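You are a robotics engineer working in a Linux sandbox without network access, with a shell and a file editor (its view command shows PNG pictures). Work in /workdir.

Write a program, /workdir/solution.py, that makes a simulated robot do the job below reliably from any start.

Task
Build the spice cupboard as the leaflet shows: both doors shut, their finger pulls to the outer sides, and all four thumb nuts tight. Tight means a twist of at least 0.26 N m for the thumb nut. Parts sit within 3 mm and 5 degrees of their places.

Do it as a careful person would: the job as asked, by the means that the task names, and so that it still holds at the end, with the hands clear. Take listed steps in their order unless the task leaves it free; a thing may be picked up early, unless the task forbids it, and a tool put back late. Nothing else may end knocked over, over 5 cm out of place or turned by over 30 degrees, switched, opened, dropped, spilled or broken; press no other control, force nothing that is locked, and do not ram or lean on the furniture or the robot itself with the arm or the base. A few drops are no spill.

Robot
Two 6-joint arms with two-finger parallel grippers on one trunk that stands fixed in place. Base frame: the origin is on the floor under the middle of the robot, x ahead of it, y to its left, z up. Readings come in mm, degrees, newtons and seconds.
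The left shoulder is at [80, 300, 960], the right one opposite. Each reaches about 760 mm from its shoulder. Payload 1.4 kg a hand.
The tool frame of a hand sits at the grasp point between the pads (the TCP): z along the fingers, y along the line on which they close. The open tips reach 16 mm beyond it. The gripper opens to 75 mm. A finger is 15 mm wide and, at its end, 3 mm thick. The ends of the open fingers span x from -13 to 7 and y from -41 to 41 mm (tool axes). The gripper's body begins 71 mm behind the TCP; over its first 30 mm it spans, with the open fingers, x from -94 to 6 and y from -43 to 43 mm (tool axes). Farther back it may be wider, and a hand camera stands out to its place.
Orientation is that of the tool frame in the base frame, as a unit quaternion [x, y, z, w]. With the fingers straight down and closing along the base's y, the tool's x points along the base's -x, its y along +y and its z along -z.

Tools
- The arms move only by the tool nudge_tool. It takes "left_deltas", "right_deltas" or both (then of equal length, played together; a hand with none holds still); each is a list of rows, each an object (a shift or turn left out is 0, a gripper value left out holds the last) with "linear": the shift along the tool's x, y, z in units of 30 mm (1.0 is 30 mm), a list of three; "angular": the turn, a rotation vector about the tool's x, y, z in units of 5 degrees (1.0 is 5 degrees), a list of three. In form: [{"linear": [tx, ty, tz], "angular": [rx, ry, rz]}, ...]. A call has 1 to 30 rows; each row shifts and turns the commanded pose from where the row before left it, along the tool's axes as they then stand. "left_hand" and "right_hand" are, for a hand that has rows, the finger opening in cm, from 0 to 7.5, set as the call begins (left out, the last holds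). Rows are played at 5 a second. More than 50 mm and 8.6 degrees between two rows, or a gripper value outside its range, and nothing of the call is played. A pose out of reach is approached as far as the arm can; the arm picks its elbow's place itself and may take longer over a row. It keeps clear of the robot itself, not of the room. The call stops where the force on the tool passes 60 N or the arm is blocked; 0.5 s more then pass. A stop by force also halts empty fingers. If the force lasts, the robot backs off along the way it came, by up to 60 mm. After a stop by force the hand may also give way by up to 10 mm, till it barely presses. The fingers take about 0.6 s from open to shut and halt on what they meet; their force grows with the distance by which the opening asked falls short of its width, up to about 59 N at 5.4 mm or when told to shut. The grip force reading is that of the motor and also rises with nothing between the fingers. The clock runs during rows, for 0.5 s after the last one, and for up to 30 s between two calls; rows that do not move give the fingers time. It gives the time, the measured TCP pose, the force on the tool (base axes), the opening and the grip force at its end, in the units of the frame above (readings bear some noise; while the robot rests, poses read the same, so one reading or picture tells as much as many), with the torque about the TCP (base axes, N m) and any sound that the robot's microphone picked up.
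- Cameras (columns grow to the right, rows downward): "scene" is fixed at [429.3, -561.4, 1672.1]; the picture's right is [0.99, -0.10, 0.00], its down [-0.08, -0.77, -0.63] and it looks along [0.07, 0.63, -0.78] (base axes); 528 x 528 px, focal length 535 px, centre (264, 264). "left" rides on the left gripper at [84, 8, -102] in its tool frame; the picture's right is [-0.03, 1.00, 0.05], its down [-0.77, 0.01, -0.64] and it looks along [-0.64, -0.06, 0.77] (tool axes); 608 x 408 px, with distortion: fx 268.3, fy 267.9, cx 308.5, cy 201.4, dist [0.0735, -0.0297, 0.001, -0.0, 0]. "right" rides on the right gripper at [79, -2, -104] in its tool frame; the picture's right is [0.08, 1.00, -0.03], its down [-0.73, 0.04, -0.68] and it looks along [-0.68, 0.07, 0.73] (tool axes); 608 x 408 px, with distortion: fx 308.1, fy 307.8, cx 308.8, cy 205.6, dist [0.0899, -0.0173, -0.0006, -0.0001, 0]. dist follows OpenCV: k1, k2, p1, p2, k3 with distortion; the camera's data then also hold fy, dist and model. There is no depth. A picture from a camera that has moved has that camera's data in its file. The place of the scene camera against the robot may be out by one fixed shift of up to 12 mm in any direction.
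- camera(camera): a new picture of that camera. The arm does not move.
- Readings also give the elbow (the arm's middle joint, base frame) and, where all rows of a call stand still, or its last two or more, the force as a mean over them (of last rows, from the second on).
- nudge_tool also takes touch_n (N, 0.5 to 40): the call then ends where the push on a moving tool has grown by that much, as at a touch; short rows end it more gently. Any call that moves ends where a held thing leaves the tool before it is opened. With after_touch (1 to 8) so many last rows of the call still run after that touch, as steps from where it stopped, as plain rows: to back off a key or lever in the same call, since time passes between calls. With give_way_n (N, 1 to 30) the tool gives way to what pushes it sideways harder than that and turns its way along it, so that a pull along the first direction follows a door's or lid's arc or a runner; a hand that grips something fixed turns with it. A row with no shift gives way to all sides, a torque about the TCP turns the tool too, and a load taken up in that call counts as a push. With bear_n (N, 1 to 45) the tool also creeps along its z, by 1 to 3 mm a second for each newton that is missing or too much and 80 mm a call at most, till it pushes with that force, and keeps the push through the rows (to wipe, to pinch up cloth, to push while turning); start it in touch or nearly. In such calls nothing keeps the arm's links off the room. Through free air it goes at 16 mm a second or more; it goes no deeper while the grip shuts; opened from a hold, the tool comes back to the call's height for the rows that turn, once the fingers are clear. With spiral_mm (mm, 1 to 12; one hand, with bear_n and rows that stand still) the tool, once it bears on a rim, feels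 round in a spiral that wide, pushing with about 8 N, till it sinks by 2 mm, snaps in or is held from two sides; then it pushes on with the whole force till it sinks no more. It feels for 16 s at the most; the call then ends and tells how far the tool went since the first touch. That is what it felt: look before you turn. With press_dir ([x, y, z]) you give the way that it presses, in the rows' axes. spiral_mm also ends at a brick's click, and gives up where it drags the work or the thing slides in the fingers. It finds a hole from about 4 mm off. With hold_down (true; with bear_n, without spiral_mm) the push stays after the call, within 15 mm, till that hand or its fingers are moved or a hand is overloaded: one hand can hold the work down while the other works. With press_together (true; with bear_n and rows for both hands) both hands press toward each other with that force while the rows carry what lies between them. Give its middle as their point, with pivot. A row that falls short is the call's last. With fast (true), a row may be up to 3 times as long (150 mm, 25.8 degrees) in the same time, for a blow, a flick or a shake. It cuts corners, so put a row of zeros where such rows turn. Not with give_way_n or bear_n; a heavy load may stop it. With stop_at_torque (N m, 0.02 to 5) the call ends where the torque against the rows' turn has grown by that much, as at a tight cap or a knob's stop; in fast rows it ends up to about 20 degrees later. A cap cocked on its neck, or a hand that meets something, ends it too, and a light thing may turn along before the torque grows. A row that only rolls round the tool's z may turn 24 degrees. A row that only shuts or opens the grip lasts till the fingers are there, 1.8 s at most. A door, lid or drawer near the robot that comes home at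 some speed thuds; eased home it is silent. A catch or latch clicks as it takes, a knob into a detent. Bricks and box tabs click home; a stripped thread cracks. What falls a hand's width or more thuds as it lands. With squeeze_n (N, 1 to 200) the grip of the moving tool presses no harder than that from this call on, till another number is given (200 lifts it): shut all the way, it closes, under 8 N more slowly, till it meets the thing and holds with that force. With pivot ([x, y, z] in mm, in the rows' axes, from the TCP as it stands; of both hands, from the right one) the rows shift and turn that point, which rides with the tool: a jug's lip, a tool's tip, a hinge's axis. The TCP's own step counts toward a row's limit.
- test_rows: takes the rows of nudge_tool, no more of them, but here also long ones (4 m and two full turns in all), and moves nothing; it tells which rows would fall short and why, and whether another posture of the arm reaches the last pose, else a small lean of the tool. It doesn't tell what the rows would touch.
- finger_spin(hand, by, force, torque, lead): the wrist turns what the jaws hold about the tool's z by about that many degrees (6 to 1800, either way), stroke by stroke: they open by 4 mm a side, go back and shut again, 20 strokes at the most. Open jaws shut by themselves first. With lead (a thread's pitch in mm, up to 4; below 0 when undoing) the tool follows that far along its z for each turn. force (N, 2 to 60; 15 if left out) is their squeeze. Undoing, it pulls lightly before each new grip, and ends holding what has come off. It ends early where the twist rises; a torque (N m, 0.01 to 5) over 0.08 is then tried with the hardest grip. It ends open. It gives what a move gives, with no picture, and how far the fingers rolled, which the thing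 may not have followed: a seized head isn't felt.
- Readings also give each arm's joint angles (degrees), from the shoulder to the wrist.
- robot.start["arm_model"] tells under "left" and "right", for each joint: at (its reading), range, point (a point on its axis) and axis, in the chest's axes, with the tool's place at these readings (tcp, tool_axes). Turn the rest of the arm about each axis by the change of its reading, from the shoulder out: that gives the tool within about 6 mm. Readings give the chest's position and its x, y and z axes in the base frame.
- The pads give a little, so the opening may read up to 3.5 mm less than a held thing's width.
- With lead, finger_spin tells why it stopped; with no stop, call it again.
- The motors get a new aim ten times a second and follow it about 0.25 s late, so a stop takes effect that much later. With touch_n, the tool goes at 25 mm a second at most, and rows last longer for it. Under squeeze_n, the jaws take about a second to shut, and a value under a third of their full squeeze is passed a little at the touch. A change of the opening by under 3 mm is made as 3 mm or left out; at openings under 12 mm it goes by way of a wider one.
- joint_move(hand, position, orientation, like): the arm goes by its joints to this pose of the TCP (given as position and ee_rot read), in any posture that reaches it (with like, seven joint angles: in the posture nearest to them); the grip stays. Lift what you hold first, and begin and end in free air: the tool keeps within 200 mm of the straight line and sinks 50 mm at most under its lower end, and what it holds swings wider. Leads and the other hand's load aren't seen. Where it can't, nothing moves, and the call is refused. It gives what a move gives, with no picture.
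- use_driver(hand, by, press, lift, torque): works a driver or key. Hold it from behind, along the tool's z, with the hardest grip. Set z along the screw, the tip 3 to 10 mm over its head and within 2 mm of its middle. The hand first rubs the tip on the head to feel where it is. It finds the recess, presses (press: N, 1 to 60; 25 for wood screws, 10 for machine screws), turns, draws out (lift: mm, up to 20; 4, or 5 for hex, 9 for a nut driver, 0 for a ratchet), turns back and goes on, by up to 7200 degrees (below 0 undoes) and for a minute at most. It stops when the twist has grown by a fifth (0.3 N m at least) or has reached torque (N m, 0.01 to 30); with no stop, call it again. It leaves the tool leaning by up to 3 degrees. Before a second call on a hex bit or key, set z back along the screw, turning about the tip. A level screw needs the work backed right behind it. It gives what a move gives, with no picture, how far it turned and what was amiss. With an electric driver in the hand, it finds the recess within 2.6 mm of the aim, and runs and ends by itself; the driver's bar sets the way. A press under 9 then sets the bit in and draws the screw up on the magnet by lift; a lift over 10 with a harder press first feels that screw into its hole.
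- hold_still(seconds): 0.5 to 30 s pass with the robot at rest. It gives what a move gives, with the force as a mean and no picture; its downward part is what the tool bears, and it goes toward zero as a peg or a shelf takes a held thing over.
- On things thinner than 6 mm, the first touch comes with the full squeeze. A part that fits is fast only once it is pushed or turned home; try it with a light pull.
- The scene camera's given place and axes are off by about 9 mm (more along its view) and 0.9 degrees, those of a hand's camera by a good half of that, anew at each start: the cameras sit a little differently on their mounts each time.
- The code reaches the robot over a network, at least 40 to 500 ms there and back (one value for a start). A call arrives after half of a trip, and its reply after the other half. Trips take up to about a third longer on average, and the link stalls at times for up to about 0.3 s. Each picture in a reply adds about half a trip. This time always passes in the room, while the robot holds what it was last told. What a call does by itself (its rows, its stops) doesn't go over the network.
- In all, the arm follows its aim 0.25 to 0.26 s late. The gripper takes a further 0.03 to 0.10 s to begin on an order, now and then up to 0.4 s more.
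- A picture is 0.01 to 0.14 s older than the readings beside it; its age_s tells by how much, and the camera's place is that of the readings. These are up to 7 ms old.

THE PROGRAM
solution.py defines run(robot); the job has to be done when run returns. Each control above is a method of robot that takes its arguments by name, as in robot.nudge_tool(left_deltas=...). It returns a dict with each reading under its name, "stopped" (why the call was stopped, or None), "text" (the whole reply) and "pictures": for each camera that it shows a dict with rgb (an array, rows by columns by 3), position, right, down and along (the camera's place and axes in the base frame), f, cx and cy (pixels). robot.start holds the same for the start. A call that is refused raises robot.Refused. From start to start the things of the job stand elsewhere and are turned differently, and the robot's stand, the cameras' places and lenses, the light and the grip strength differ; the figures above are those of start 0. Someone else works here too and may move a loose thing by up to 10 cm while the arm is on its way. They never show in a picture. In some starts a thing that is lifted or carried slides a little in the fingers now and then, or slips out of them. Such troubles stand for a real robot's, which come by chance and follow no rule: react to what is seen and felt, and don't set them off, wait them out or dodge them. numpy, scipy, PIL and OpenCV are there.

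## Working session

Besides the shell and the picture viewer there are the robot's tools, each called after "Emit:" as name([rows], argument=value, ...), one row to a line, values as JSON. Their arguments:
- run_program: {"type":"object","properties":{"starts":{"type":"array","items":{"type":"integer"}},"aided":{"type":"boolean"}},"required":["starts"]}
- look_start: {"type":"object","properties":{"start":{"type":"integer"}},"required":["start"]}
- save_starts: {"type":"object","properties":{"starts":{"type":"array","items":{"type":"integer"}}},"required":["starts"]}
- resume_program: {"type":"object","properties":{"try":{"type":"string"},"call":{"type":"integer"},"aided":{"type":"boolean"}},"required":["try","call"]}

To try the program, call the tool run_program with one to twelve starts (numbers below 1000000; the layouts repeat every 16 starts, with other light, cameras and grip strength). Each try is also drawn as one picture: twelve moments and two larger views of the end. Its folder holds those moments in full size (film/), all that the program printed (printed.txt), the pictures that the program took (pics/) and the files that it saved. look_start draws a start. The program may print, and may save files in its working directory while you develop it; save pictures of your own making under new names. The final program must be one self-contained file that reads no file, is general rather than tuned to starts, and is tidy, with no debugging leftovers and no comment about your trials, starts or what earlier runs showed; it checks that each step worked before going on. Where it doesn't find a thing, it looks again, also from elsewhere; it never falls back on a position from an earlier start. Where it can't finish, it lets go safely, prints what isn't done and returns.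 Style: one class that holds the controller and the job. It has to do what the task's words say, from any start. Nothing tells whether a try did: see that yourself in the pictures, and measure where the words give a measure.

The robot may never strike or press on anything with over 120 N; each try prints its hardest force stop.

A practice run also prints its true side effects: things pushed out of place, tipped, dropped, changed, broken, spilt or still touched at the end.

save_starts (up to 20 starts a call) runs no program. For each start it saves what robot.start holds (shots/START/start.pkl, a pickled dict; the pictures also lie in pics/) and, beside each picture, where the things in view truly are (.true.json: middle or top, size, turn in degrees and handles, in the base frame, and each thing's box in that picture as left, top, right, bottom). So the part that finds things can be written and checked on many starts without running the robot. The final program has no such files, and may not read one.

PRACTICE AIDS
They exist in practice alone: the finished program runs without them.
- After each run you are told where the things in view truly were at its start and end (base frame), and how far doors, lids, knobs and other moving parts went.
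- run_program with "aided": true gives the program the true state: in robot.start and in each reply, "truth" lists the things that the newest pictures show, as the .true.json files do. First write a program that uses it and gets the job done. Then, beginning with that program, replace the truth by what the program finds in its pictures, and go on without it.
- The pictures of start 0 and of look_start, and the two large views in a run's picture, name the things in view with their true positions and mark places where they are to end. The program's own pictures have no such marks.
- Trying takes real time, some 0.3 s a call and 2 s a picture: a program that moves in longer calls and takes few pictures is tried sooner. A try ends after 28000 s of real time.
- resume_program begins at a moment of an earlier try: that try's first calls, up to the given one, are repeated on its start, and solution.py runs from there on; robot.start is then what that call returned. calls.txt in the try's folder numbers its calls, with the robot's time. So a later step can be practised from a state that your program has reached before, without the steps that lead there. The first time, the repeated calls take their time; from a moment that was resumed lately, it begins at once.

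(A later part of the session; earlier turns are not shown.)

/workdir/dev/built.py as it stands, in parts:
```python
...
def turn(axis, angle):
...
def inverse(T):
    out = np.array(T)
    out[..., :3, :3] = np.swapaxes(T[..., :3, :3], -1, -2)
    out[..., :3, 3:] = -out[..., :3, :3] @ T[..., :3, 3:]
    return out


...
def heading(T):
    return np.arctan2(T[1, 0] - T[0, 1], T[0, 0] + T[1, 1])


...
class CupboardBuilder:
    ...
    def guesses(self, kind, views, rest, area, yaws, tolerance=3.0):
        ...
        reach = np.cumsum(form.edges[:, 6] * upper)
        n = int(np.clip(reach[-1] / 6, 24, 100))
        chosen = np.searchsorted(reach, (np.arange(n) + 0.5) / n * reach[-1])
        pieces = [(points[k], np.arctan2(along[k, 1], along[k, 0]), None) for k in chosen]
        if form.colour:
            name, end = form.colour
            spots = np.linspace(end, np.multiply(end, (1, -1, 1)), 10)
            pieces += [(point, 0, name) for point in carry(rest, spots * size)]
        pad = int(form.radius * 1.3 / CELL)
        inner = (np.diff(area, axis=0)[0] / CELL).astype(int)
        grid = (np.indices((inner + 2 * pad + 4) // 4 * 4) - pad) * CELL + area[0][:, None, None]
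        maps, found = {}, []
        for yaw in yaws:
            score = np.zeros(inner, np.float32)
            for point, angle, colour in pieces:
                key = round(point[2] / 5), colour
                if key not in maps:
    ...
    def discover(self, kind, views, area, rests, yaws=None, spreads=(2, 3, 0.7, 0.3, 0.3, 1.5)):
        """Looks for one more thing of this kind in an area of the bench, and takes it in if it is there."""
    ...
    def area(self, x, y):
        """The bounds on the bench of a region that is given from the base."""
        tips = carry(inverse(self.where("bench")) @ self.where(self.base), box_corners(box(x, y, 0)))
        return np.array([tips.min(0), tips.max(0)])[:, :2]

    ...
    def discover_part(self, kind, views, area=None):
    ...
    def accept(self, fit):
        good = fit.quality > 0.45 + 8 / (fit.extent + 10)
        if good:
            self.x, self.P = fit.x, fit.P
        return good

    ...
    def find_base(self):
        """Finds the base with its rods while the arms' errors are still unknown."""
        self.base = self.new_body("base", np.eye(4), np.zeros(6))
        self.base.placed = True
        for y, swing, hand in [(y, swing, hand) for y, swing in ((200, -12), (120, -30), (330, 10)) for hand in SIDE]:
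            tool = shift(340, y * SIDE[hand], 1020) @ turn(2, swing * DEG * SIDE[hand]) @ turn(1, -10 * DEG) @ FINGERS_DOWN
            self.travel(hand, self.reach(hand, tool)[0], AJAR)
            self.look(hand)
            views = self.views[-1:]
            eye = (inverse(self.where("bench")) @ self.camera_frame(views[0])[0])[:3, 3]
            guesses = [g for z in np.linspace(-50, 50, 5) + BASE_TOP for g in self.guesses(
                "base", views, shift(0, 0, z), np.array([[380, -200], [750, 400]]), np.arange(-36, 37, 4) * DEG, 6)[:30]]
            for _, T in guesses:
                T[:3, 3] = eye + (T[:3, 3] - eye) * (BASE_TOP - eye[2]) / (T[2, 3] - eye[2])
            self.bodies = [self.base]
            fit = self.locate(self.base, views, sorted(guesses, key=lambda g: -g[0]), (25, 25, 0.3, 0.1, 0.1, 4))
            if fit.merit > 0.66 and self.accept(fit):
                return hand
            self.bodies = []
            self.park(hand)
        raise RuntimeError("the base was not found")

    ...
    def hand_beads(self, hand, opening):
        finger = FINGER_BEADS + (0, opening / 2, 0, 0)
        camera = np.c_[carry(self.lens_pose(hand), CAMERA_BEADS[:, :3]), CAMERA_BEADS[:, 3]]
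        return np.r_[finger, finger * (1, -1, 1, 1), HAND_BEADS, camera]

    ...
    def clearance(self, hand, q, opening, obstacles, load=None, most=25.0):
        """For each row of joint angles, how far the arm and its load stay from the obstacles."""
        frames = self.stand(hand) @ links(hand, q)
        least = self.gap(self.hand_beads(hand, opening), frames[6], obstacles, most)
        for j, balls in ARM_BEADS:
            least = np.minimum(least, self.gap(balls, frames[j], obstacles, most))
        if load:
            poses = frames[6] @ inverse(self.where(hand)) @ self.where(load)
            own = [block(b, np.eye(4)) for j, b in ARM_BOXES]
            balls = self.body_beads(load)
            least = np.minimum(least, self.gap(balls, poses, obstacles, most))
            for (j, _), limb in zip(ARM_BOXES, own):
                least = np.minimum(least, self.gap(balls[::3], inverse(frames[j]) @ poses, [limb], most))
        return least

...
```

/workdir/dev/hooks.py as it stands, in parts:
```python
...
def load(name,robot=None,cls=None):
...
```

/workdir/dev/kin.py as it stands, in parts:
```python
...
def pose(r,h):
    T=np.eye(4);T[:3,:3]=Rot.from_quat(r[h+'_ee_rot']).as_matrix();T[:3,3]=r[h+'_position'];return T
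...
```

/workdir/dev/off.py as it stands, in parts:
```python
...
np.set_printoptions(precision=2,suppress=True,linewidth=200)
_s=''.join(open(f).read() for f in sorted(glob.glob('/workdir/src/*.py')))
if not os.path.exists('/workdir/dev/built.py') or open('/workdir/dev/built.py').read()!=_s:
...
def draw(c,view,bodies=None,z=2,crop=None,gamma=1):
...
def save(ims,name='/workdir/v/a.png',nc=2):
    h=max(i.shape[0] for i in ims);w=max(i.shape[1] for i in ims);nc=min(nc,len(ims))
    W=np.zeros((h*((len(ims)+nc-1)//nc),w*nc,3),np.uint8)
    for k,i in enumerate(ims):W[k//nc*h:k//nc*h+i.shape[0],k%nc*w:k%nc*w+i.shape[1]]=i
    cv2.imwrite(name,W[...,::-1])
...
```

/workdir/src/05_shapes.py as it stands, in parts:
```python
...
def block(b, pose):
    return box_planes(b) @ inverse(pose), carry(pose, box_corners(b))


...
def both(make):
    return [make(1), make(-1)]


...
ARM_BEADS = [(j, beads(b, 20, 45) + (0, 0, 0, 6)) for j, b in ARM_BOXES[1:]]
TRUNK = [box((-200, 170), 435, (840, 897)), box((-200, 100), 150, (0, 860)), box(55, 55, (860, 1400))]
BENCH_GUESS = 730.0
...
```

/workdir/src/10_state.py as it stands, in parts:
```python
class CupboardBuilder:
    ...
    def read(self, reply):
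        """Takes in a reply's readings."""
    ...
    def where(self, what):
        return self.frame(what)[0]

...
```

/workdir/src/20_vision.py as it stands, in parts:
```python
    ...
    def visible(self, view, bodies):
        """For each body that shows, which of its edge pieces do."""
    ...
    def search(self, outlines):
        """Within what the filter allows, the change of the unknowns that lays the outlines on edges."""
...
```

```bash
cd /workdir; cat runs/010_start48/log.txt | cut -c1-150 | head -30; cat runs/010_start49/log.txt| cut -c1-150 | head -22; for i in 49 50 51 52 53 54 55; do grep locate runs/010_start$i/log.txt | sed 's/.*locate //; s/full //; s/\.[0-9]* *[-0-9.]* *\]/]/; s/  */ /g' | tr '\n' ';'; echo; done
```

```text
[1 0s cpu0] look left  0.80/248
[3 2s cpu1] look right  1.00/241
[6 7s cpu1] look left  1.00/202
[6 7s cpu1] locate base 0.84 [610. 140.  26.]
[8 10s cpu2] look left  0.72/202 0.25/2199X
[10 12s cpu2] look left  0.86/202 0.28/1841X
[12 14s cpu2] look left  0.88/203 0.31/1927X
[14 18s cpu2] look left  0.87/203 0.22/1147X
[16 20s cpu2] look left  0.90/203 0.00/0X
  ! 17 None ["left hand out of reach, approached as far as the arm can: row 1 (row 1: the arm would meet the robot's body; short by 15.0 mm and 2.0 de
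  ! 18 None ["left hand out of reach, approached as far as the arm can: row 1 (row 1: the arm would meet the robot's body; short by 34.0 mm and 5.0 de
  ! 19 None ["left hand out of reach, approached as far as the arm can: row 1 (row 1: the arm would meet the robot's body; short by 31.0 mm and 5.0 de
Traceback (most recent call last):
  File "/workdir/dev/hooks.py", line 50, in harness
    try:job(c)
        ~~~^^^
  File "solution.py", line 4, in job
    c.survey();c.checkpoint('survey',20)
    ~~~~~~~~^^
  File "/workdir/dev/built.py", line 980, in survey
    self.look_over(hand, carry(self.where(self.base), [(x, y, 0)])[0])
    ~~~~~~~~~~~~~~^^^^^^^^^^^^^^^^^^^^^^^^^^^^^^^^^^^^^^^^^^^^^^^^^^^^
  File "/workdir/dev/built.py", line 939, in look_over
    self.travel(hand, q[np.argmax(novelty - effort - 0.3 * np.linalg.norm(eyes - target, axis=1))], AJAR)
    ~~~~~~~~~~~^^^^^^^^^^^^^^^^^^^^^^^^^^^^^^^^^^^^^^^^^^^^^^^^^^^^^^^^^^^^^^^^^^^^^^^^^^^^^^^^^^^^^^^^^^
  File "/workdir/dev/built.py", line 1146, in travel
    raise RuntimeError(f"the {hand} arm is held up")
RuntimeError: the left arm is held up
[19 24s cpu2] CHECKPOINT crash
[19 24s cpu2] END
[1 0s cpu0] look left  0.99/232
[3 3s cpu1] look right  0.96/244
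[6 8s cpu1] look left  0.92/196
[6 8s cpu2] locate base 0.92 [497.5  10.   26. ]
[8 12s cpu2] look left  0.97/195 0.40/1544X
[10 13s cpu2] look left  0.73/196 0.33/1842X
[12 19s cpu2] look left  0.91/196 0.36/1350X
[14 21s cpu2] look left  0.95/196 0.36/1559X
[16 23s cpu2] look left  1.00/196 0.00/0X
[18 25s cpu2] look left  1.00/196 0.00/0X
[20 27s cpu2] look left  0.72/196 1.00/62
[22 29s cpu3] look left  0.89/196 0.45/1538X
[25 37s cpu3] look right  1.00/203 0.36/1702X
[27 40s cpu3] look right  0.82/204 0.28/1421X
[29 42s cpu3] look right  1.00/204 0.30/1614X
[31 47s cpu3] look right  1.00/204 0.75/1358
[33 49s cpu3] look right  0.97/204 0.89/1238
[35 52s cpu3] look right  1.00/204 0.84/1397
[37 55s cpu4] look right  0.95/205 0.81/359
[39 59s cpu4] look scene  0.84/784
[39 59s cpu6] locate leaflet 0.53 [679.21 -72.33   0.  ]
[39 59s cpu9] locate full plank rack 0.39 [368.34 373.96   0.  ]
base 0.92 [497.5 10];leaflet 0.53 [679.21 -72];plank rack 0.39 [368.34 373];
base 0.89 [540. 102];leaflet 0.42 [703.79 60];plank rack 0.40 [306.58 438];long rack 0.62 [476.58 453];post rack 0.36 [761.58 23];shelf 0.39 [701.58 141];top 0.41 [726.58 176];rail 0.67 [576.58 426];track 0.39 [669.08 151];nut 0.36 [ 514.66 -158];nut 0.39 [ 514.66 -158];nut 0.35 [ 529.66 -203];nut 0.35 [ 514.66 -158];
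base 0.87 [503.35 71];leaflet 0.48 [646.35 4];plank rack 0.45 [327.46 330];long rack 0.43 [167.46 468];post rack 0.39 [752.46 35];shelf 0.36 [797.46 390];top 0.39 [259.96 430];rail 0.38 [839.96 348];track 0.46 [772.46 375];nut 0.44 [ 421.27 -289];nut 0.44 [ 421.27 -289];nut 0.46 [ 421.27 -289];nut 0.44 [ 421.27 -289];
base 0.89 [530.78 -13];leaflet 0.41 [678.47 -9];plank rack 0.47 [382.12 334];long rack 0.47 [504.62 347];post rack 0.52 [ 472.12 -355];shelf 0.45 [372.12 -50];top 0.58 [ 582.12 -412];rail 0.50 [687.12 -75];track 0.50 [687.12 -12];nut 0.39 [490. 5];nut 0.38 [490. -10];nut 0.38 [490. 5];nut 0.36 [502.5 25];
base 0.87 [498.01 192];leaflet 0.34 [629.33 14];plank rack 0.56 [231.21 409];long rack 0.49 [366.21 499];post rack 0.35 [646.21 214];shelf 0.57 [336.21 127];top 0.47 [451.21 194];rail 0.48 [393.71 229];track 0.63 [361.21 294];nut 0.35 [ 513.31 -225];nut 0.30 [ 513.31 -225];nut 0.33 [ 513.31 -225];nut 0.34 [ 513.31 -225];
base 0.92 [545. 45];leaflet 0.40 [641.12 239];plank rack 0.41 [854.06 55];long rack 0.46 [739.06 17];post rack 0.46 [ 491.56 -212];shelf 0.46 [759.06 -2];top 0.46 [549.06 15];rail 0.50 [ 729.06 -259];track 0.52 [681.56 2];nut 0.45 [569.35 374];nut 0.44 [569.35 374];nut 0.42 [446.85 319];nut 0.43 [569.35 374];
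base 0.96 [567.5 -7];leaflet 0.33 [888.38 171];plank rack 0.42 [404.13 305];long rack 0.42 [744.13 -59];post rack 0.39 [754.13 -87];shelf 0.50 [391.63 -39];top 0.37 [714.13 -34];rail 0.59 [ 961.63 -302];track 0.40 [ 631.63 -334];nut 0.40 [567.47 305];nut 0.41 [567.47 305];nut 0.42 [567.47 305];nut 0.41 [567.47 305];
```

```bash
cd /workdir && tail -5 runs/010_start49/log.txt | cut -c1-200; cat runs/010_start49/printed.txt | tail -3; cat > sv.py <<'E'
"""sv.py RUN id[:x:y:w] ... : overlays of snapshots"""
import sys;sys.path.insert(0,'dev')
from hooks import *
ims=[];run=None;raw=False
for a in sys.argv[1:]:
    if a=='raw':raw=not raw;continue
    if '_' in a:run=a.replace('_','_start') if 'start' not in a else a;continue
    n,*crop=map(int,a.split(':'));c=load(glob.glob(f'runs/{run}*/s{n:04d}.pkl')[0]);v=c.views[-1]
    im=np.ascontiguousarray(draw(c,v,[] if raw else c.bodies+c.racks+(c.arms[v.camera].fingers if v.camera in SIDE else []),z=480/crop[2] if crop else 1,crop=crop,gamma=.8))
    cv2.putText(im,f'{run} {n} {v.camera}',(4,14),0,.45,(255,255,0));ims.append(im)
save(ims,nc=3 if len(ims)!=4 else 2)
E
python3 sv.py 010_48 6 8 10 010_49 6 8 12; python3 -c "
import sys;sys.path.insert(0,'dev')
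from hooks import *
for f in sorted(glob.glob('runs/010_start48/[sc]0*.pkl')):
    c=load(f);a=c.arms['left'];print(f[-9:],a.q/DEG,c.where('left')[:3,3],c.x[a.offset]/DEG,c.x[a.mount][:3],c.scale,c.bench)
"
```

```text
  File "/workdir/dev/built.py", line 815, in guesses
    score += layer[i:i + inner[0], j:j + inner[1]]
ValueError: operands could not be broadcast together with shapes (288,511) (288,0) (288,511) 
[39 59s cpu10] CHECKPOINT crash
[39 59s cpu10] END
c0019.pkl [-57.1  -27.9  133.79  78.29  19.1   21.2 ] [138.42 244.01 950.65] [ 0.03 -0.01 -0.01  0.17 -1.45  0.43] [ 5.75 -0.78  2.55] 0.9761482405768392 728.5627374713279
s0001.pkl [-9.11  4.   95.49 80.6   0.19  9.1 ] [ 302.    254.72 1001.89] [0. 0. 0. 0. 0. 0.] [ 6.72 -0.31  1.99] 1.0 730.0
s0003.pkl [ 33.   -22.19 110.41  76.5   -0.4   -2.8 ] [ 213.99  401.19 1028.63] [0. 0. 0. 0. 0. 0.] [ 6.72 -0.31  1.99] 1.0 730.0
s0006.pkl [-19.15   6.82  85.9   77.18   0.57   6.61] [ 340.47  199.03 1026.14] [0. 0. 0. 0. 0. 0.] [ 5.84 -0.5   2.28] 1.0 730.0
s0008.pkl [-34.61   8.78  96.69  55.21 -14.21  50.7 ] [312.77  31.87 992.44] [ 0.03 -0.01 -0.01  0.14 -1.43  0.43] [ 5.79 -0.65  2.36] 0.9766395607735483 728.548213797433
s0010.pkl [-40.9   14.91  88.9   55.5   -6.8   96.3 ] [338.98 -29.4  999.77] [ 0.03 -0.01 -0.01  0.15 -1.44  0.43] [ 5.76 -0.72  2.49] 0.9763009649266401 728.5481796188889
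s0012.pkl [-60.12   3.14 102.34  56.31  16.99  95.2 ] [245.31 -16.49 984.14] [ 0.03 -0.01 -0.01  0.17 -1.45  0.43] [ 5.73 -0.77  2.49] 0.9762349927235926 728.5722285639907
s0014.pkl [-67.83   2.79  94.08  77.09   6.48  21.41] [ 159.63   52.22 1010.5 ] [ 0.03 -0.01 -0.01  0.17 -1.47  0.43] [ 5.72 -0.78  2.55] 0.976276787391865 728.5279122234812
s0016.pkl [-60.62 -24.1  133.1   77.    17.27  27.91] [130.94 226.35 944.13] [ 0.03 -0.01 -0.01  0.17 -1.45  0.43] [ 5.75 -0.78  2.55] 0.9761482405768392 728.5627374713279
```

View /workdir/v/a.png

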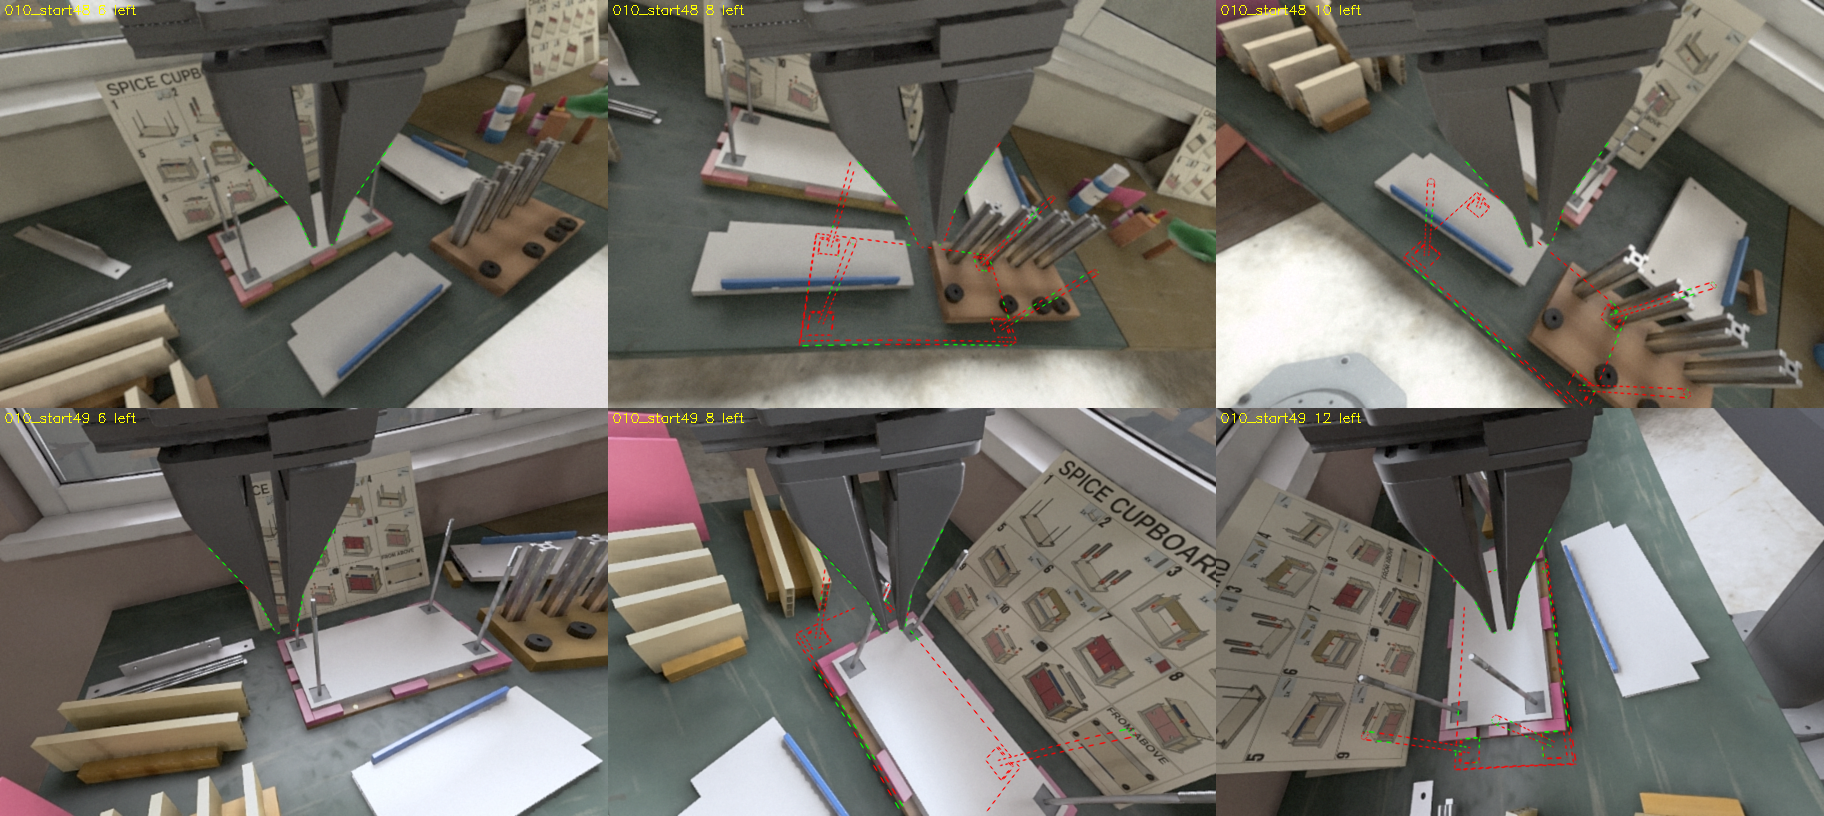

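```bash
cd /workdir && cat > dev/ed.py <<'E'
import glob
def sub(a,b,count=1):
    hits=[(p,open(p).read()) for p in sorted(glob.glob('/workdir/src/*.py'))]
    n=sum(s.count(a) for p,s in hits)
    assert n==count,(n,a)
    for p,s in hits:
        if a in s:open(p,'w').write(s.replace(a,b))
def put(name,text):
    """replace a method (text may be empty)"""
    import re
    for p in sorted(glob.glob('/workdir/src/*.py')):
        s=open(p).read();m=re.search(r'(    @\w+\n)?    def %s\(.*?(?=\n    def |\n    @|\n    # ---|\n\ndef |\Z)'%name,s,re.S)
        if m:
            open(p,'w').write(s[:m.start()]+(text.strip('\n')+'\n'+s[m.end():] if text else s[m.end()+1:]));return
    raise KeyError(name)
E
python3 - <<'E'
import sys;sys.path.insert(0,'dev')
from ed import *
sub("""and self.accept(fit):
                return hand""","""and self.accept(fit):
                self.base.pose = fit.guess
                return hand""")
sub("pad = int(form.radius * 1.3 / CELL)","pad = 2 + int(np.linalg.norm(points[:, :2], axis=1).max() / CELL)")
sub("TRUNK = [box((-200, 170), 435, (840, 897)), box((-200, 100), 150, (0, 860)), box(55, 55, (860, 1400))]",
"TRUNK = ([box((-200, 170), 435, (840, 897)), box((-200, 100), 150, (0, 860)), box(55, 55, (860, 1400))]\n         + both(lambda b: box((10, 115), (250 * b, 350 * b), (890, 1000))))")
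sub("""        if load:
            poses = frames[6] @ inverse(self.where(hand)) @ self.where(load)
            own = [block(b, np.eye(4)) for j, b in ARM_BOXES]
""","""        own = [block(b, np.eye(4)) for j, b in ARM_BOXES]
        least = np.minimum(least, self.gap(self.hand_beads(hand, opening), inverse(frames[1]) @ frames[6], own[:1], most))
        if load:
            poses = frames[6] @ inverse(self.where(hand)) @ self.where(load)
""")
E
python3 sv.py raw 010_49 8:470:210:160 8:500:140:160 12:130:230:160
```

```text
(no output)
```

View /workdir/v/a.png

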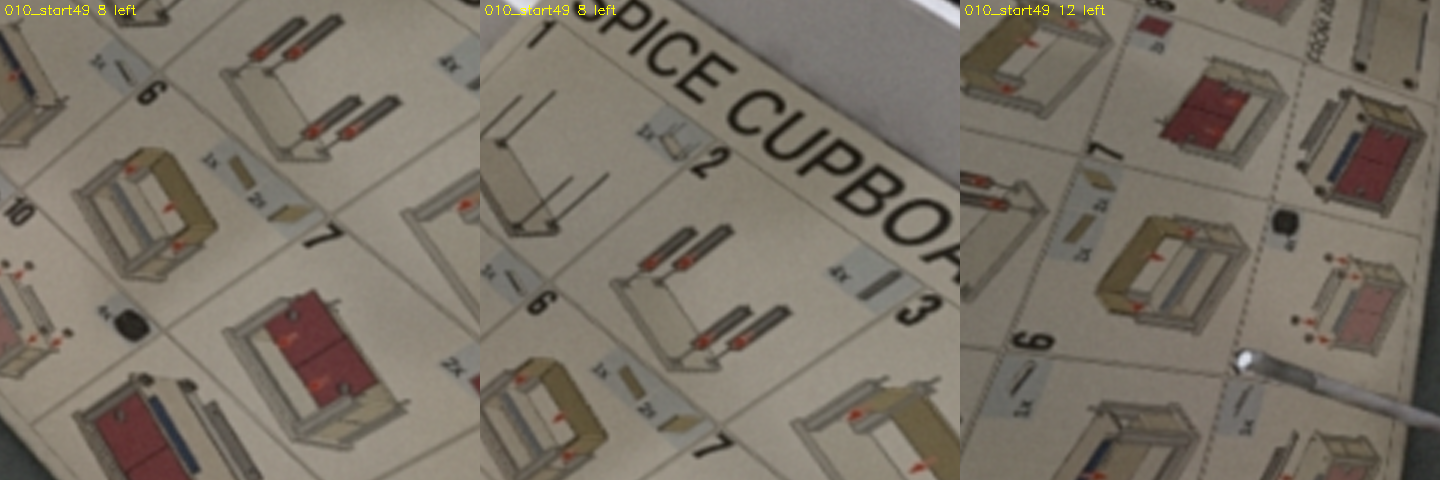

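Emit:
run_program(starts=[48,49,53,57], aided=true)

```text
start 48: the program ran to its end; ended at 58 s after 39 calls; force stops 0; side effects: none; picture: runs/011_start48/film.png
truly, at the start (base frame, mm): double track middle [559.0, 469.0, 739.0], turned -82.0 degrees; short plank middle [344.0, 441.0, 769.0], turned -165.0 degrees; short plank middle [355.0, 402.0, 769.0], turned -165.0 degrees; short plank middle [366.0, 363.0, 769.0], turned -165.0 degrees; notched shelf middle [433.0, 91.0, 746.0], turned -72.0 degrees; short plank middle [376.0, 323.0, 769.0], turned -165.0 degrees; long plank middle [442.0, 456.0, 769.0], turned 91.0 degrees; long plank middle [485.0, 457.0, 769.0], turned 91.0 degrees; cabinet top middle [717.0, -167.0, 759.0], turned 10.0 degrees; sliding door middle [322.0, 523.0, 802.0], turned 15.0 degrees; sliding door middle [333.0, 484.0, 802.0], turned 15.0 degrees; corner post middle [485.0, -92.0, 806.0], turned 106.0 degrees; hanging rail middle [714.0, 530.0, 747.0], turned -132.0 degrees; corner post middle [501.0, -146.0, 806.0], turned 107.0 degrees; corner post middle [517.0, -200.0, 806.0], turned 106.0 degrees; corner post middle [532.0, -254.0, 806.0], turned 106.0 degrees
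truly, at the end (base frame, mm): double track middle [559.0, 469.0, 739.0], turned -82.0 degrees; short plank middle [344.0, 441.0, 769.0], turned -165.0 degrees; short plank middle [355.0, 402.0, 769.0], turned -165.0 degrees; short plank middle [366.0, 363.0, 769.0], turned -165.0 degrees; notched shelf middle [433.0, 91.0, 746.0], turned -72.0 degrees; short plank middle [376.0, 323.0, 769.0], turned -165.0 degrees; long plank middle [442.0, 456.0, 769.0], turned 91.0 degrees; long plank middle [485.0, 457.0, 769.0], turned 91.0 degrees; cabinet top middle [717.0, -167.0, 759.0], turned 10.0 degrees; sliding door middle [322.0, 523.0, 802.0], turned 15.0 degrees; sliding door middle [333.0, 484.0, 802.0], turned 15.0 degrees; corner post middle [485.0, -92.0, 806.0], turned 106.0 degrees; hanging rail middle [714.0, 530.0, 747.0], turned -132.0 degrees; corner post middle [501.0, -146.0, 806.0], turned 107.0 degrees; corner post middle [517.0, -200.0, 806.0], turned 106.0 degrees; corner post middle [532.0, -254.0, 806.0], turned 106.0 degrees

start 49: the program ran to its end; ended at 52 s after 39 calls; force stops 0; side effects: none; picture: runs/011_start49/film.png
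truly, at the start (base frame, mm): double track middle [600.0, 339.0, 731.0], turned -90.0 degrees; short plank middle [358.0, 383.0, 763.0], turned 175.0 degrees; short plank middle [355.0, 339.0, 763.0], turned 175.0 degrees; short plank middle [351.0, 295.0, 763.0], turned 175.0 degrees; notched shelf middle [334.0, 3.0, 738.0], turned 95.0 degrees; short plank middle [347.0, 251.0, 763.0], turned 175.0 degrees; long plank middle [482.0, 362.0, 763.0], turned 74.0 degrees; long plank middle [527.0, 349.0, 763.0], turned 74.0 degrees; cabinet top middle [611.0, -419.0, 755.0], turned 64.0 degrees; sliding door middle [366.0, 475.0, 799.0], turned -5.0 degrees; sliding door middle [362.0, 431.0, 799.0], turned -5.0 degrees; corner post middle [496.0, -224.0, 803.0], turned 73.0 degrees; hanging rail middle [641.0, 341.0, 739.0], turned -91.0 degrees; corner post middle [481.0, -283.0, 803.0], turned 76.0 degrees; corner post middle [466.0, -342.0, 803.0], turned 76.0 degrees; corner post middle [451.0, -401.0, 803.0], turned 76.0 degrees
truly, at the end (base frame, mm): double track middle [600.0, 339.0, 731.0], turned -90.0 degrees; short plank middle [358.0, 383.0, 763.0], turned 175.0 degrees; short plank middle [355.0, 339.0, 763.0], turned 175.0 degrees; short plank middle [351.0, 295.0, 763.0], turned 175.0 degrees; notched shelf middle [334.0, 3.0, 738.0], turned 95.0 degrees; short plank middle [347.0, 251.0, 763.0], turned 175.0 degrees; long plank middle [482.0, 362.0, 763.0], turned 74.0 degrees; long plank middle [527.0, 349.0, 763.0], turned 74.0 degrees; cabinet top middle [611.0, -419.0, 755.0], turned 64.0 degrees; sliding door middle [366.0, 475.0, 799.0], turned -5.0 degrees; sliding door middle [362.0, 431.0, 799.0], turned -5.0 degrees; corner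 post middle [496.0, -224.0, 803.0], turned 73.0 degrees; hanging rail middle [641.0, 341.0, 739.0], turned -91.0 degrees; corner post middle [481.0, -283.0, 803.0], turned 76.0 degrees; corner post middle [466.0, -342.0, 803.0], turned 76.0 degrees; corner post middle [451.0, -401.0, 803.0], turned 76.0 degrees

start 53: the program ran to its end; ended at 53 s after 39 calls; force stops 0; side effects: none; picture: runs/011_start53/film.png
truly, at the start (base frame, mm): double track middle [375.0, 255.0, 746.0], turned -71.0 degrees; short plank middle [225.0, 440.0, 777.0], turned -167.0 degrees; short plank middle [235.0, 398.0, 777.0], turned -167.0 degrees; short plank middle [245.0, 357.0, 777.0], turned -167.0 degrees; notched shelf middle [330.0, 126.0, 753.0], turned 115.0 degrees; short plank middle [255.0, 316.0, 777.0], turned -167.0 degrees; long plank middle [340.0, 505.0, 777.0], turned 118.0 degrees; long plank middle [380.0, 526.0, 777.0], turned 118.0 degrees; cabinet top middle [564.0, -101.0, 770.0], turned -70.0 degrees; sliding door middle [205.0, 525.0, 811.0], turned 13.0 degrees; sliding door middle [215.0, 484.0, 811.0], turned 13.0 degrees; corner post middle [414.0, -70.0, 815.0], turned -70.0 degrees; hanging rail middle [583.0, 545.0, 754.0], turned -21.0 degrees; corner post middle [433.0, -126.0, 815.0], turned 109.0 degrees; corner post middle [453.0, -181.0, 815.0], turned 21.0 degrees; corner post middle [472.0, -236.0, 815.0], turned 109.0 degrees
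truly, at the end (base frame, mm): double track middle [375.0, 255.0, 746.0], turned -71.0 degrees; short plank middle [225.0, 440.0, 777.0], turned -167.0 degrees; short plank middle [235.0, 398.0, 777.0], turned -167.0 degrees; short plank middle [245.0, 357.0, 777.0], turned -167.0 degrees; notched shelf middle [330.0, 126.0, 753.0], turned 115.0 degrees; short plank middle [255.0, 316.0, 777.0], turned -167.0 degrees; long plank middle [340.0, 505.0, 777.0], turned 118.0 degrees; long plank middle [380.0, 526.0, 777.0], turned 118.0 degrees; cabinet top middle [564.0, -101.0, 770.0], turned -70.0 degrees; sliding door middle [205.0, 525.0, 811.0], turned 13.0 degrees; sliding door middle [215.0, 484.0, 811.0], turned 13.0 degrees; corner post middle [414.0, -70.0, 815.0], turned -70.0 degrees; hanging rail middle [583.0, 545.0, 754.0], turned -21.0 degrees; corner post middle [433.0, -126.0, 815.0], turned 109.0 degrees; corner post middle [453.0, -181.0, 815.0], turned 21.0 degrees; corner post middle [472.0, -236.0, 815.0], turned 109.0 degrees

start 57: the program ran to its end; ended at 63 s after 39 calls; force stops 0; side effects: none; picture: runs/011_start57/film.png
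truly, at the start (base frame, mm): double track middle [518.0, 365.0, 743.0], turned -89.0 degrees; short plank middle [272.0, 388.0, 772.0], turned -166.0 degrees; short plank middle [282.0, 350.0, 772.0], turned -166.0 degrees; short plank middle [292.0, 312.0, 772.0], turned -166.0 degrees; notched shelf middle [312.0, 41.0, 749.0], turned -86.0 degrees; short plank middle [302.0, 274.0, 772.0], turned -166.0 degrees; long plank middle [386.0, 347.0, 772.0], turned 115.0 degrees; long plank middle [424.0, 364.0, 772.0], turned 115.0 degrees; cabinet top middle [618.0, -348.0, 764.0], turned 52.0 degrees; sliding door middle [252.0, 468.0, 804.0], turned 14.0 degrees; sliding door middle [262.0, 430.0, 804.0], turned 14.0 degrees; corner post middle [390.0, -202.0, 808.0], turned 94.0 degrees; hanging rail middle [634.0, 406.0, 750.0], turned -62.0 degrees; corner post middle [394.0, -256.0, 808.0], turned 94.0 degrees; corner post middle [398.0, -311.0, 808.0], turned 94.0 degrees; corner post middle [402.0, -365.0, 808.0], turned 94.0 degrees
truly, at the end (base frame, mm): double track middle [518.0, 365.0, 743.0], turned -89.0 degrees; short plank middle [272.0, 388.0, 772.0], turned -166.0 degrees; short plank middle [282.0, 350.0, 772.0], turned -166.0 degrees; short plank middle [292.0, 312.0, 772.0], turned -166.0 degrees; notched shelf middle [312.0, 41.0, 749.0], turned -86.0 degrees; short plank middle [302.0, 274.0, 772.0], turned -166.0 degrees; long plank middle [386.0, 347.0, 772.0], turned 115.0 degrees; long plank middle [424.0, 364.0, 772.0], turned 115.0 degrees; cabinet top middle [618.0, -348.0, 764.0], turned 52.0 degrees; sliding door middle [252.0, 468.0, 804.0], turned 14.0 degrees; sliding door middle [262.0, 430.0, 804.0], turned 14.0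 degrees; corner post middle [390.0, -202.0, 808.0], turned 94.0 degrees; hanging rail middle [634.0, 406.0, 750.0], turned -62.0 degrees; corner post middle [394.0, -256.0, 808.0], turned 94.0 degrees; corner post middle [398.0, -311.0, 808.0], turned 94.0 degrees; corner post middle [402.0, -365.0, 808.0], turned 94.0 degrees
```

```bash
cd /workdir && cat > lg.sh <<'E'
for d in runs/$1_start*; do echo "$d: $(grep look $d/log.txt | head -20 | tail -17 | awk '{print $NF}' | tr '\n' ' ')"; grep locate $d/log.txt | sed 's/.*locate //; s/full //; s/ \[.*//' | tr '\n' ';'; tail -1 $d/log.txt; grep -E '^  !|Error' $d/log.txt | cut -c1-200; done
E
sh lg.sh 011; cat > t20.py <<'E'
import sys;sys.path.insert(0,'dev')
from hooks import *
ims=[]
for d in sorted(glob.glob(f'runs/{sys.argv[1]}_start*')):
    c=load(sorted(glob.glob(d+'/c0*.pkl'))[0]);v=[v for v in c.views if v.camera=='scene'][-1];ims.append(draw(c,v,c.bodies+c.racks,1.4 if len(sys.argv)<3 else .9,gamma=.8))
save(ims,nc=2 if len(ims)<5 else 4)
E
python3 t20.py 011
```

```text
runs/011_start48: 0.91/202 0.78/1989 0.72/1289 0.81/1933 0.74/1340 0.00/0X 0.00/0X 0.00/0X 0.00/0X 0.77/1811 0.89/1426 0.88/1830 0.84/1135 0.81/1627 0.75/537 0.60/81 0.84/356 
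base 0.83;leaflet 0.80;plank rack 0.52;long rack 0.71;post rack 0.76;shelf 0.90;top 0.94;rail 0.64;track 0.66;nut 0.86;nut 0.78;nut 0.76;nut 0.77;[39 57s cpu32] END
runs/011_start49: 0.92/196 0.86/1724 0.91/1220 0.81/1753 0.82/1798 0.66/347 0.66/42 0.93/396 0.75/306 0.89/2205 0.82/1660 0.82/892 0.83/1192 0.85/1070 0.83/1678 0.82/208 0.85/918 
base 0.96;leaflet 0.68;plank rack 0.86;long rack 0.90;post rack 0.75;shelf 0.84;top 0.92;rail 0.88;track 0.74;nut 0.88;nut 0.87;nut 0.86;nut 0.81;[39 51s cpu35] END
runs/011_start53: 0.94/237 0.94/1130 0.79/1726 0.73/1583 0.73/2139 0.72/1308 0.74/200 0.90/36 0.61/250 0.79/1944 0.74/1561 0.81/1746 0.71/1408 0.77/1159 0.70/562 0.67/244 0.86/1136 
base 0.87;leaflet 0.43;plank rack 0.95;long rack 0.93;post rack 0.60;shelf 0.89;top 0.76;rail 0.83;track 0.80;nut 0.38;nut 0.34;nut 0.35;nut 0.38;[39 53s cpu33] END
runs/011_start57: 0.68/170 0.82/1911 0.87/1524 0.79/1887 0.83/2195 0.61/248 0.68/155 0.87/221 0.51/21X 0.92/2262 0.89/1785 0.81/1490 0.96/1292 0.80/32 0.96/78 0.87/53 0.77/1556 
base 0.86;leaflet 0.35;plank rack 0.74;long rack 0.84;post rack 0.71;shelf 0.65;top 0.59;rail 0.73;track 0.67;nut 0.82;nut 0.79;nut 0.71;nut 0.43;[39 62s cpu33] END
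```

View /workdir/v/a.png

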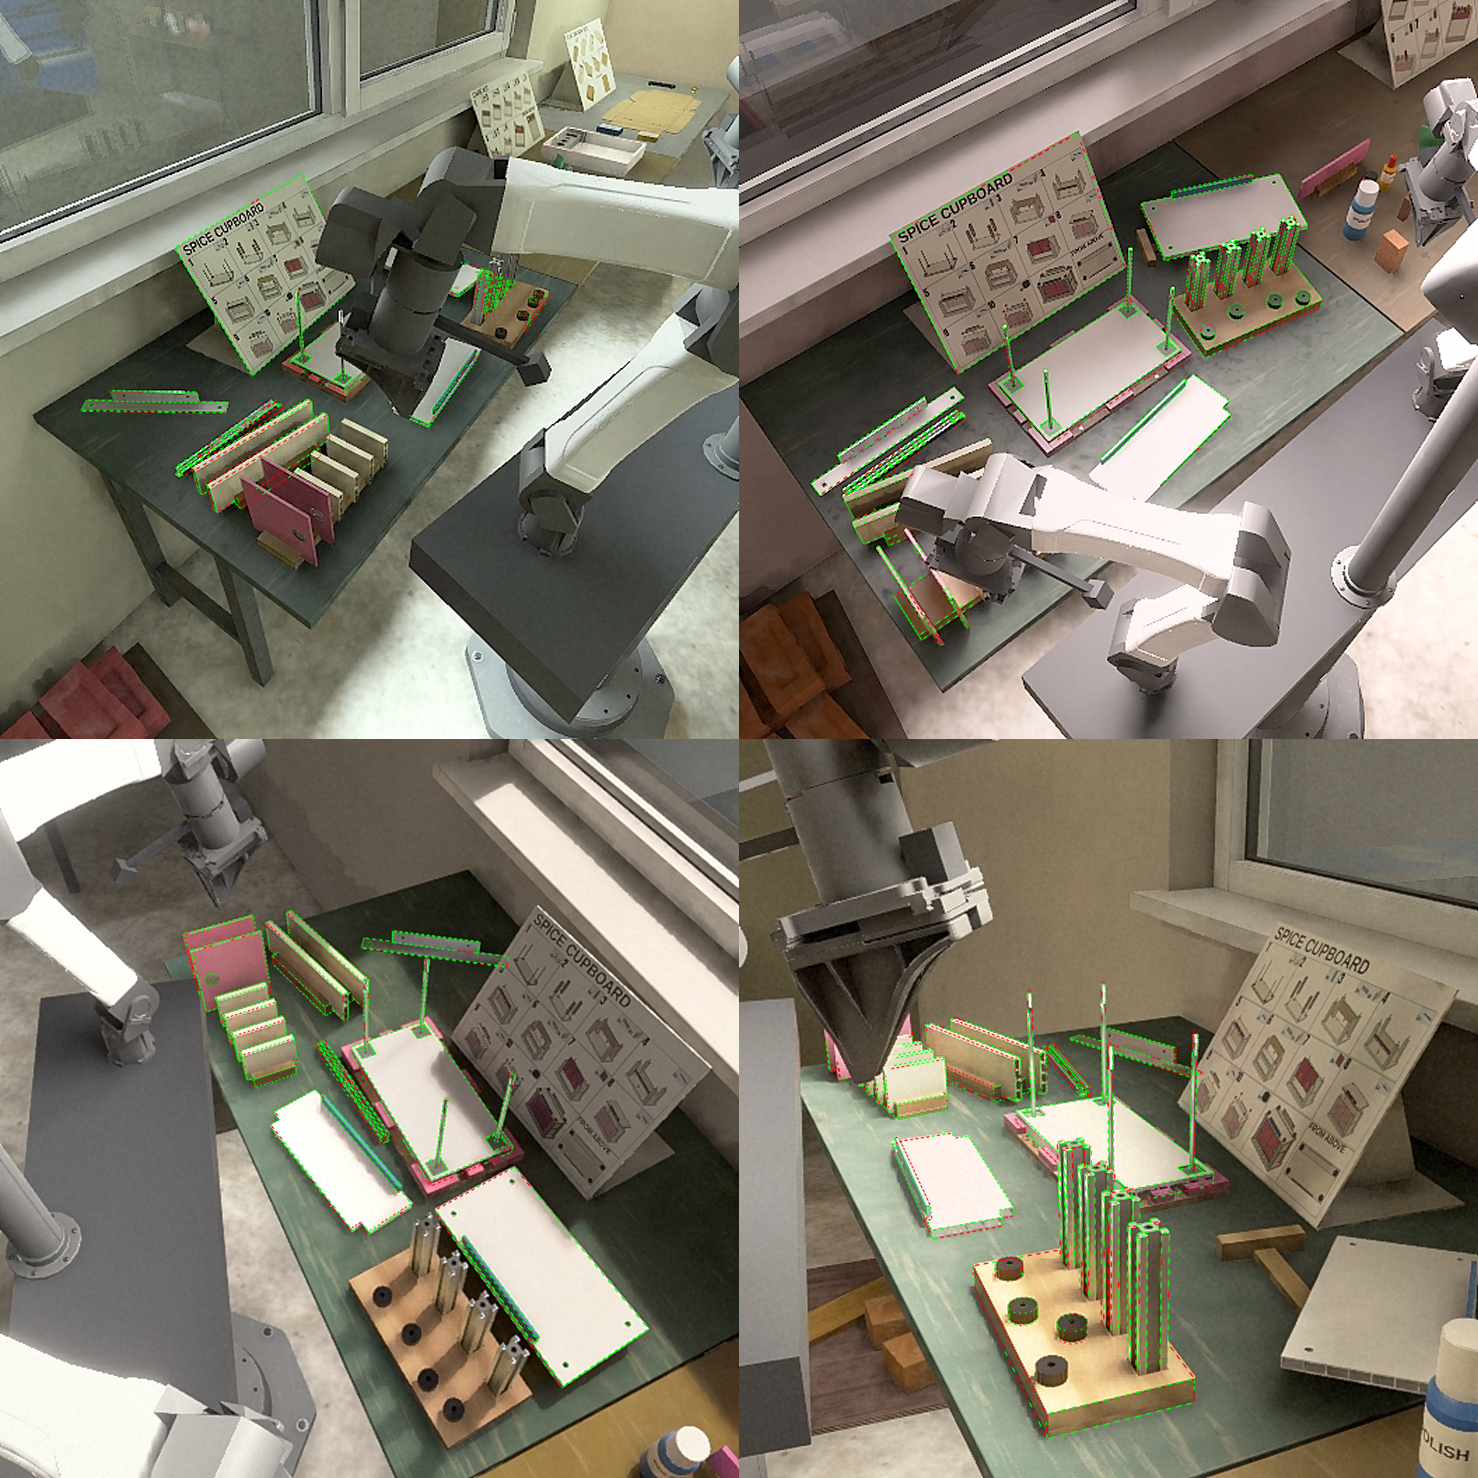

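```bash
cd /workdir && cat > t21.py <<'E'
import sys;sys.path.insert(0,'dev')
from hooks import *
built.FOUND=0
ims=[]
for a in sys.argv[1:]:
    run,kind=a.split(':');c=load(sorted(glob.glob(f"runs/{run.replace('_','_start')}/c0*.pkl"))[0])
    m=c.match
    def mm(*a):
        f=m(*a);print('   %.2f/%d'%(f.quality,f.extent),a[1][0].pose[:3,3],'%.0f'%(heading(a[1][0].pose)/DEG),f.x[a[1][0].index]*[1,1,1,57,57,57] if f.extent else '');return f
    c.match=mm
    if kind=='leaflet':b=c.discover("leaflet", c.views, c.area((80, 230), 140), [turn(1, 30 * DEG)], heading(c.where(c.base)) + np.arange(-10, 11, 2) * DEG, (4, 8, 1, 0.3, 1, 1.5))
    else:b=c.discover_part(kind,c.views)
    V=sorted(c.views,key=lambda v:-sum(len(w) for _,w in c.visible(v,[b])))[:3]
    ims+=[draw(c,v,c.bodies+c.racks,1,gamma=.8)[:408] for v in V]
save(ims,nc=3)
E
python3 t21.py "011_48:plank rack" "011_53:post rack" 011_57:leaflet 011_57:top | grep -v ' \[ *0\. \| \[ *3[0-9]\.'
```

```text
   0.46/13090 [356.09 418.97   0.  ] 13 [-2.64 -0.35 -0.67  0.44  0.01  2.37]
   0.30/14793 [366.09 378.97   0.  ] 13 [-0.43 -0.23 -0.84 -0.1   0.08 -0.28]
   0.30/16157 [376.09 338.97   0.  ] -165 [ 0.17 -0.28 -1.29 -0.11  0.06 -0.86]
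   0.37/11424 [341.09 456.47   0.  ] 16 [ 1.79  0.56 -0.82  0.31 -0.25 -0.72]
   0.26/16513 [386.09 298.97   0.  ] -165 [ 1.61 -0.7  -1.26 -0.06 -0.01 -0.43]
[39 57s cpu5] locate full plank rack 0.56 [356.09 418.97   0.  ]
   0.47/20540 [ 467.89 -138.17    0.  ] -160 [-1.02 -0.87 -0.82  0.1  -0.03 -0.1 ]
   0.53/21052 [ 407.89 -160.67    0.  ] 21 [-0.4   1.48 -0.74 -0.14  0.1  -0.86]
   0.40/17938 [ 427.89 -215.67    0.  ] 21 [-1.82  2.1  -0.85  0.07  0.06 -1.74]
   0.41/17711 [ 487.89 -193.17    0.  ] -160 [-0.4  -1.12 -0.19 -0.11 -0.18  0.14]
   0.38/25157 [447.89 -83.17   0.  ] -160 [-0.65 -0.92 -0.85 -0.09 -0.17 -0.47]
[39 53s cpu9] locate full post rack 0.61 [ 407.89 -160.67    0.  ]
   0.26/7939 [708.55   8.81   0.  ] 2 [-2.26 11.15  0.71 -0.12  0.8  -1.26]
   0.29/8100 [716.05  51.31   0.  ] 6 [-1.19  9.48 -0.93  0.37  1.27  1.68]
   0.24/8359 [708.55  98.81   0.  ] 6 [ 1.24  4.97  1.38 -0.14  0.66 -1.04]
   0.29/6848 [708.55 -33.69   0.  ] 0 [ 6.37 -2.62  1.48  0.06  1.29  0.56]
   0.24/7782 [703.55 151.31   0.  ] 8 [-0.92 12.88  0.65  0.25  0.66 -0.4 ]
[39 62s cpu13] locate leaflet 0.36 [716.05  51.31   0.  ]
   0.48/6583 [ 609.73 -369.93   17.  ] 149 [ -1.38 -10.77  -0.3    5.67   1.74  -5.12]
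   0.50/7126 [ 624.73 -344.93   17.  ] 149 [-0.73  4.07 -1.21  6.59  1.77 -7.08]
   0.36/5252 [ 579.73 -417.43   17.  ] 149 [ 1.94 -3.08  3.38  4.26  0.33 -3.35]
   0.35/4787 [ 704.73 -447.43   17.  ] -33 [ 2.81  4.46  0.17 -4.82  1.73 -1.03]
   0.31/10009 [669.73  57.57  17.  ] 4 [ 7.6   2.35  0.76  0.33  2.66 -2.91]
[39 62s cpu18] locate top 0.58 [ 609.73 -369.93   17.  ]
```

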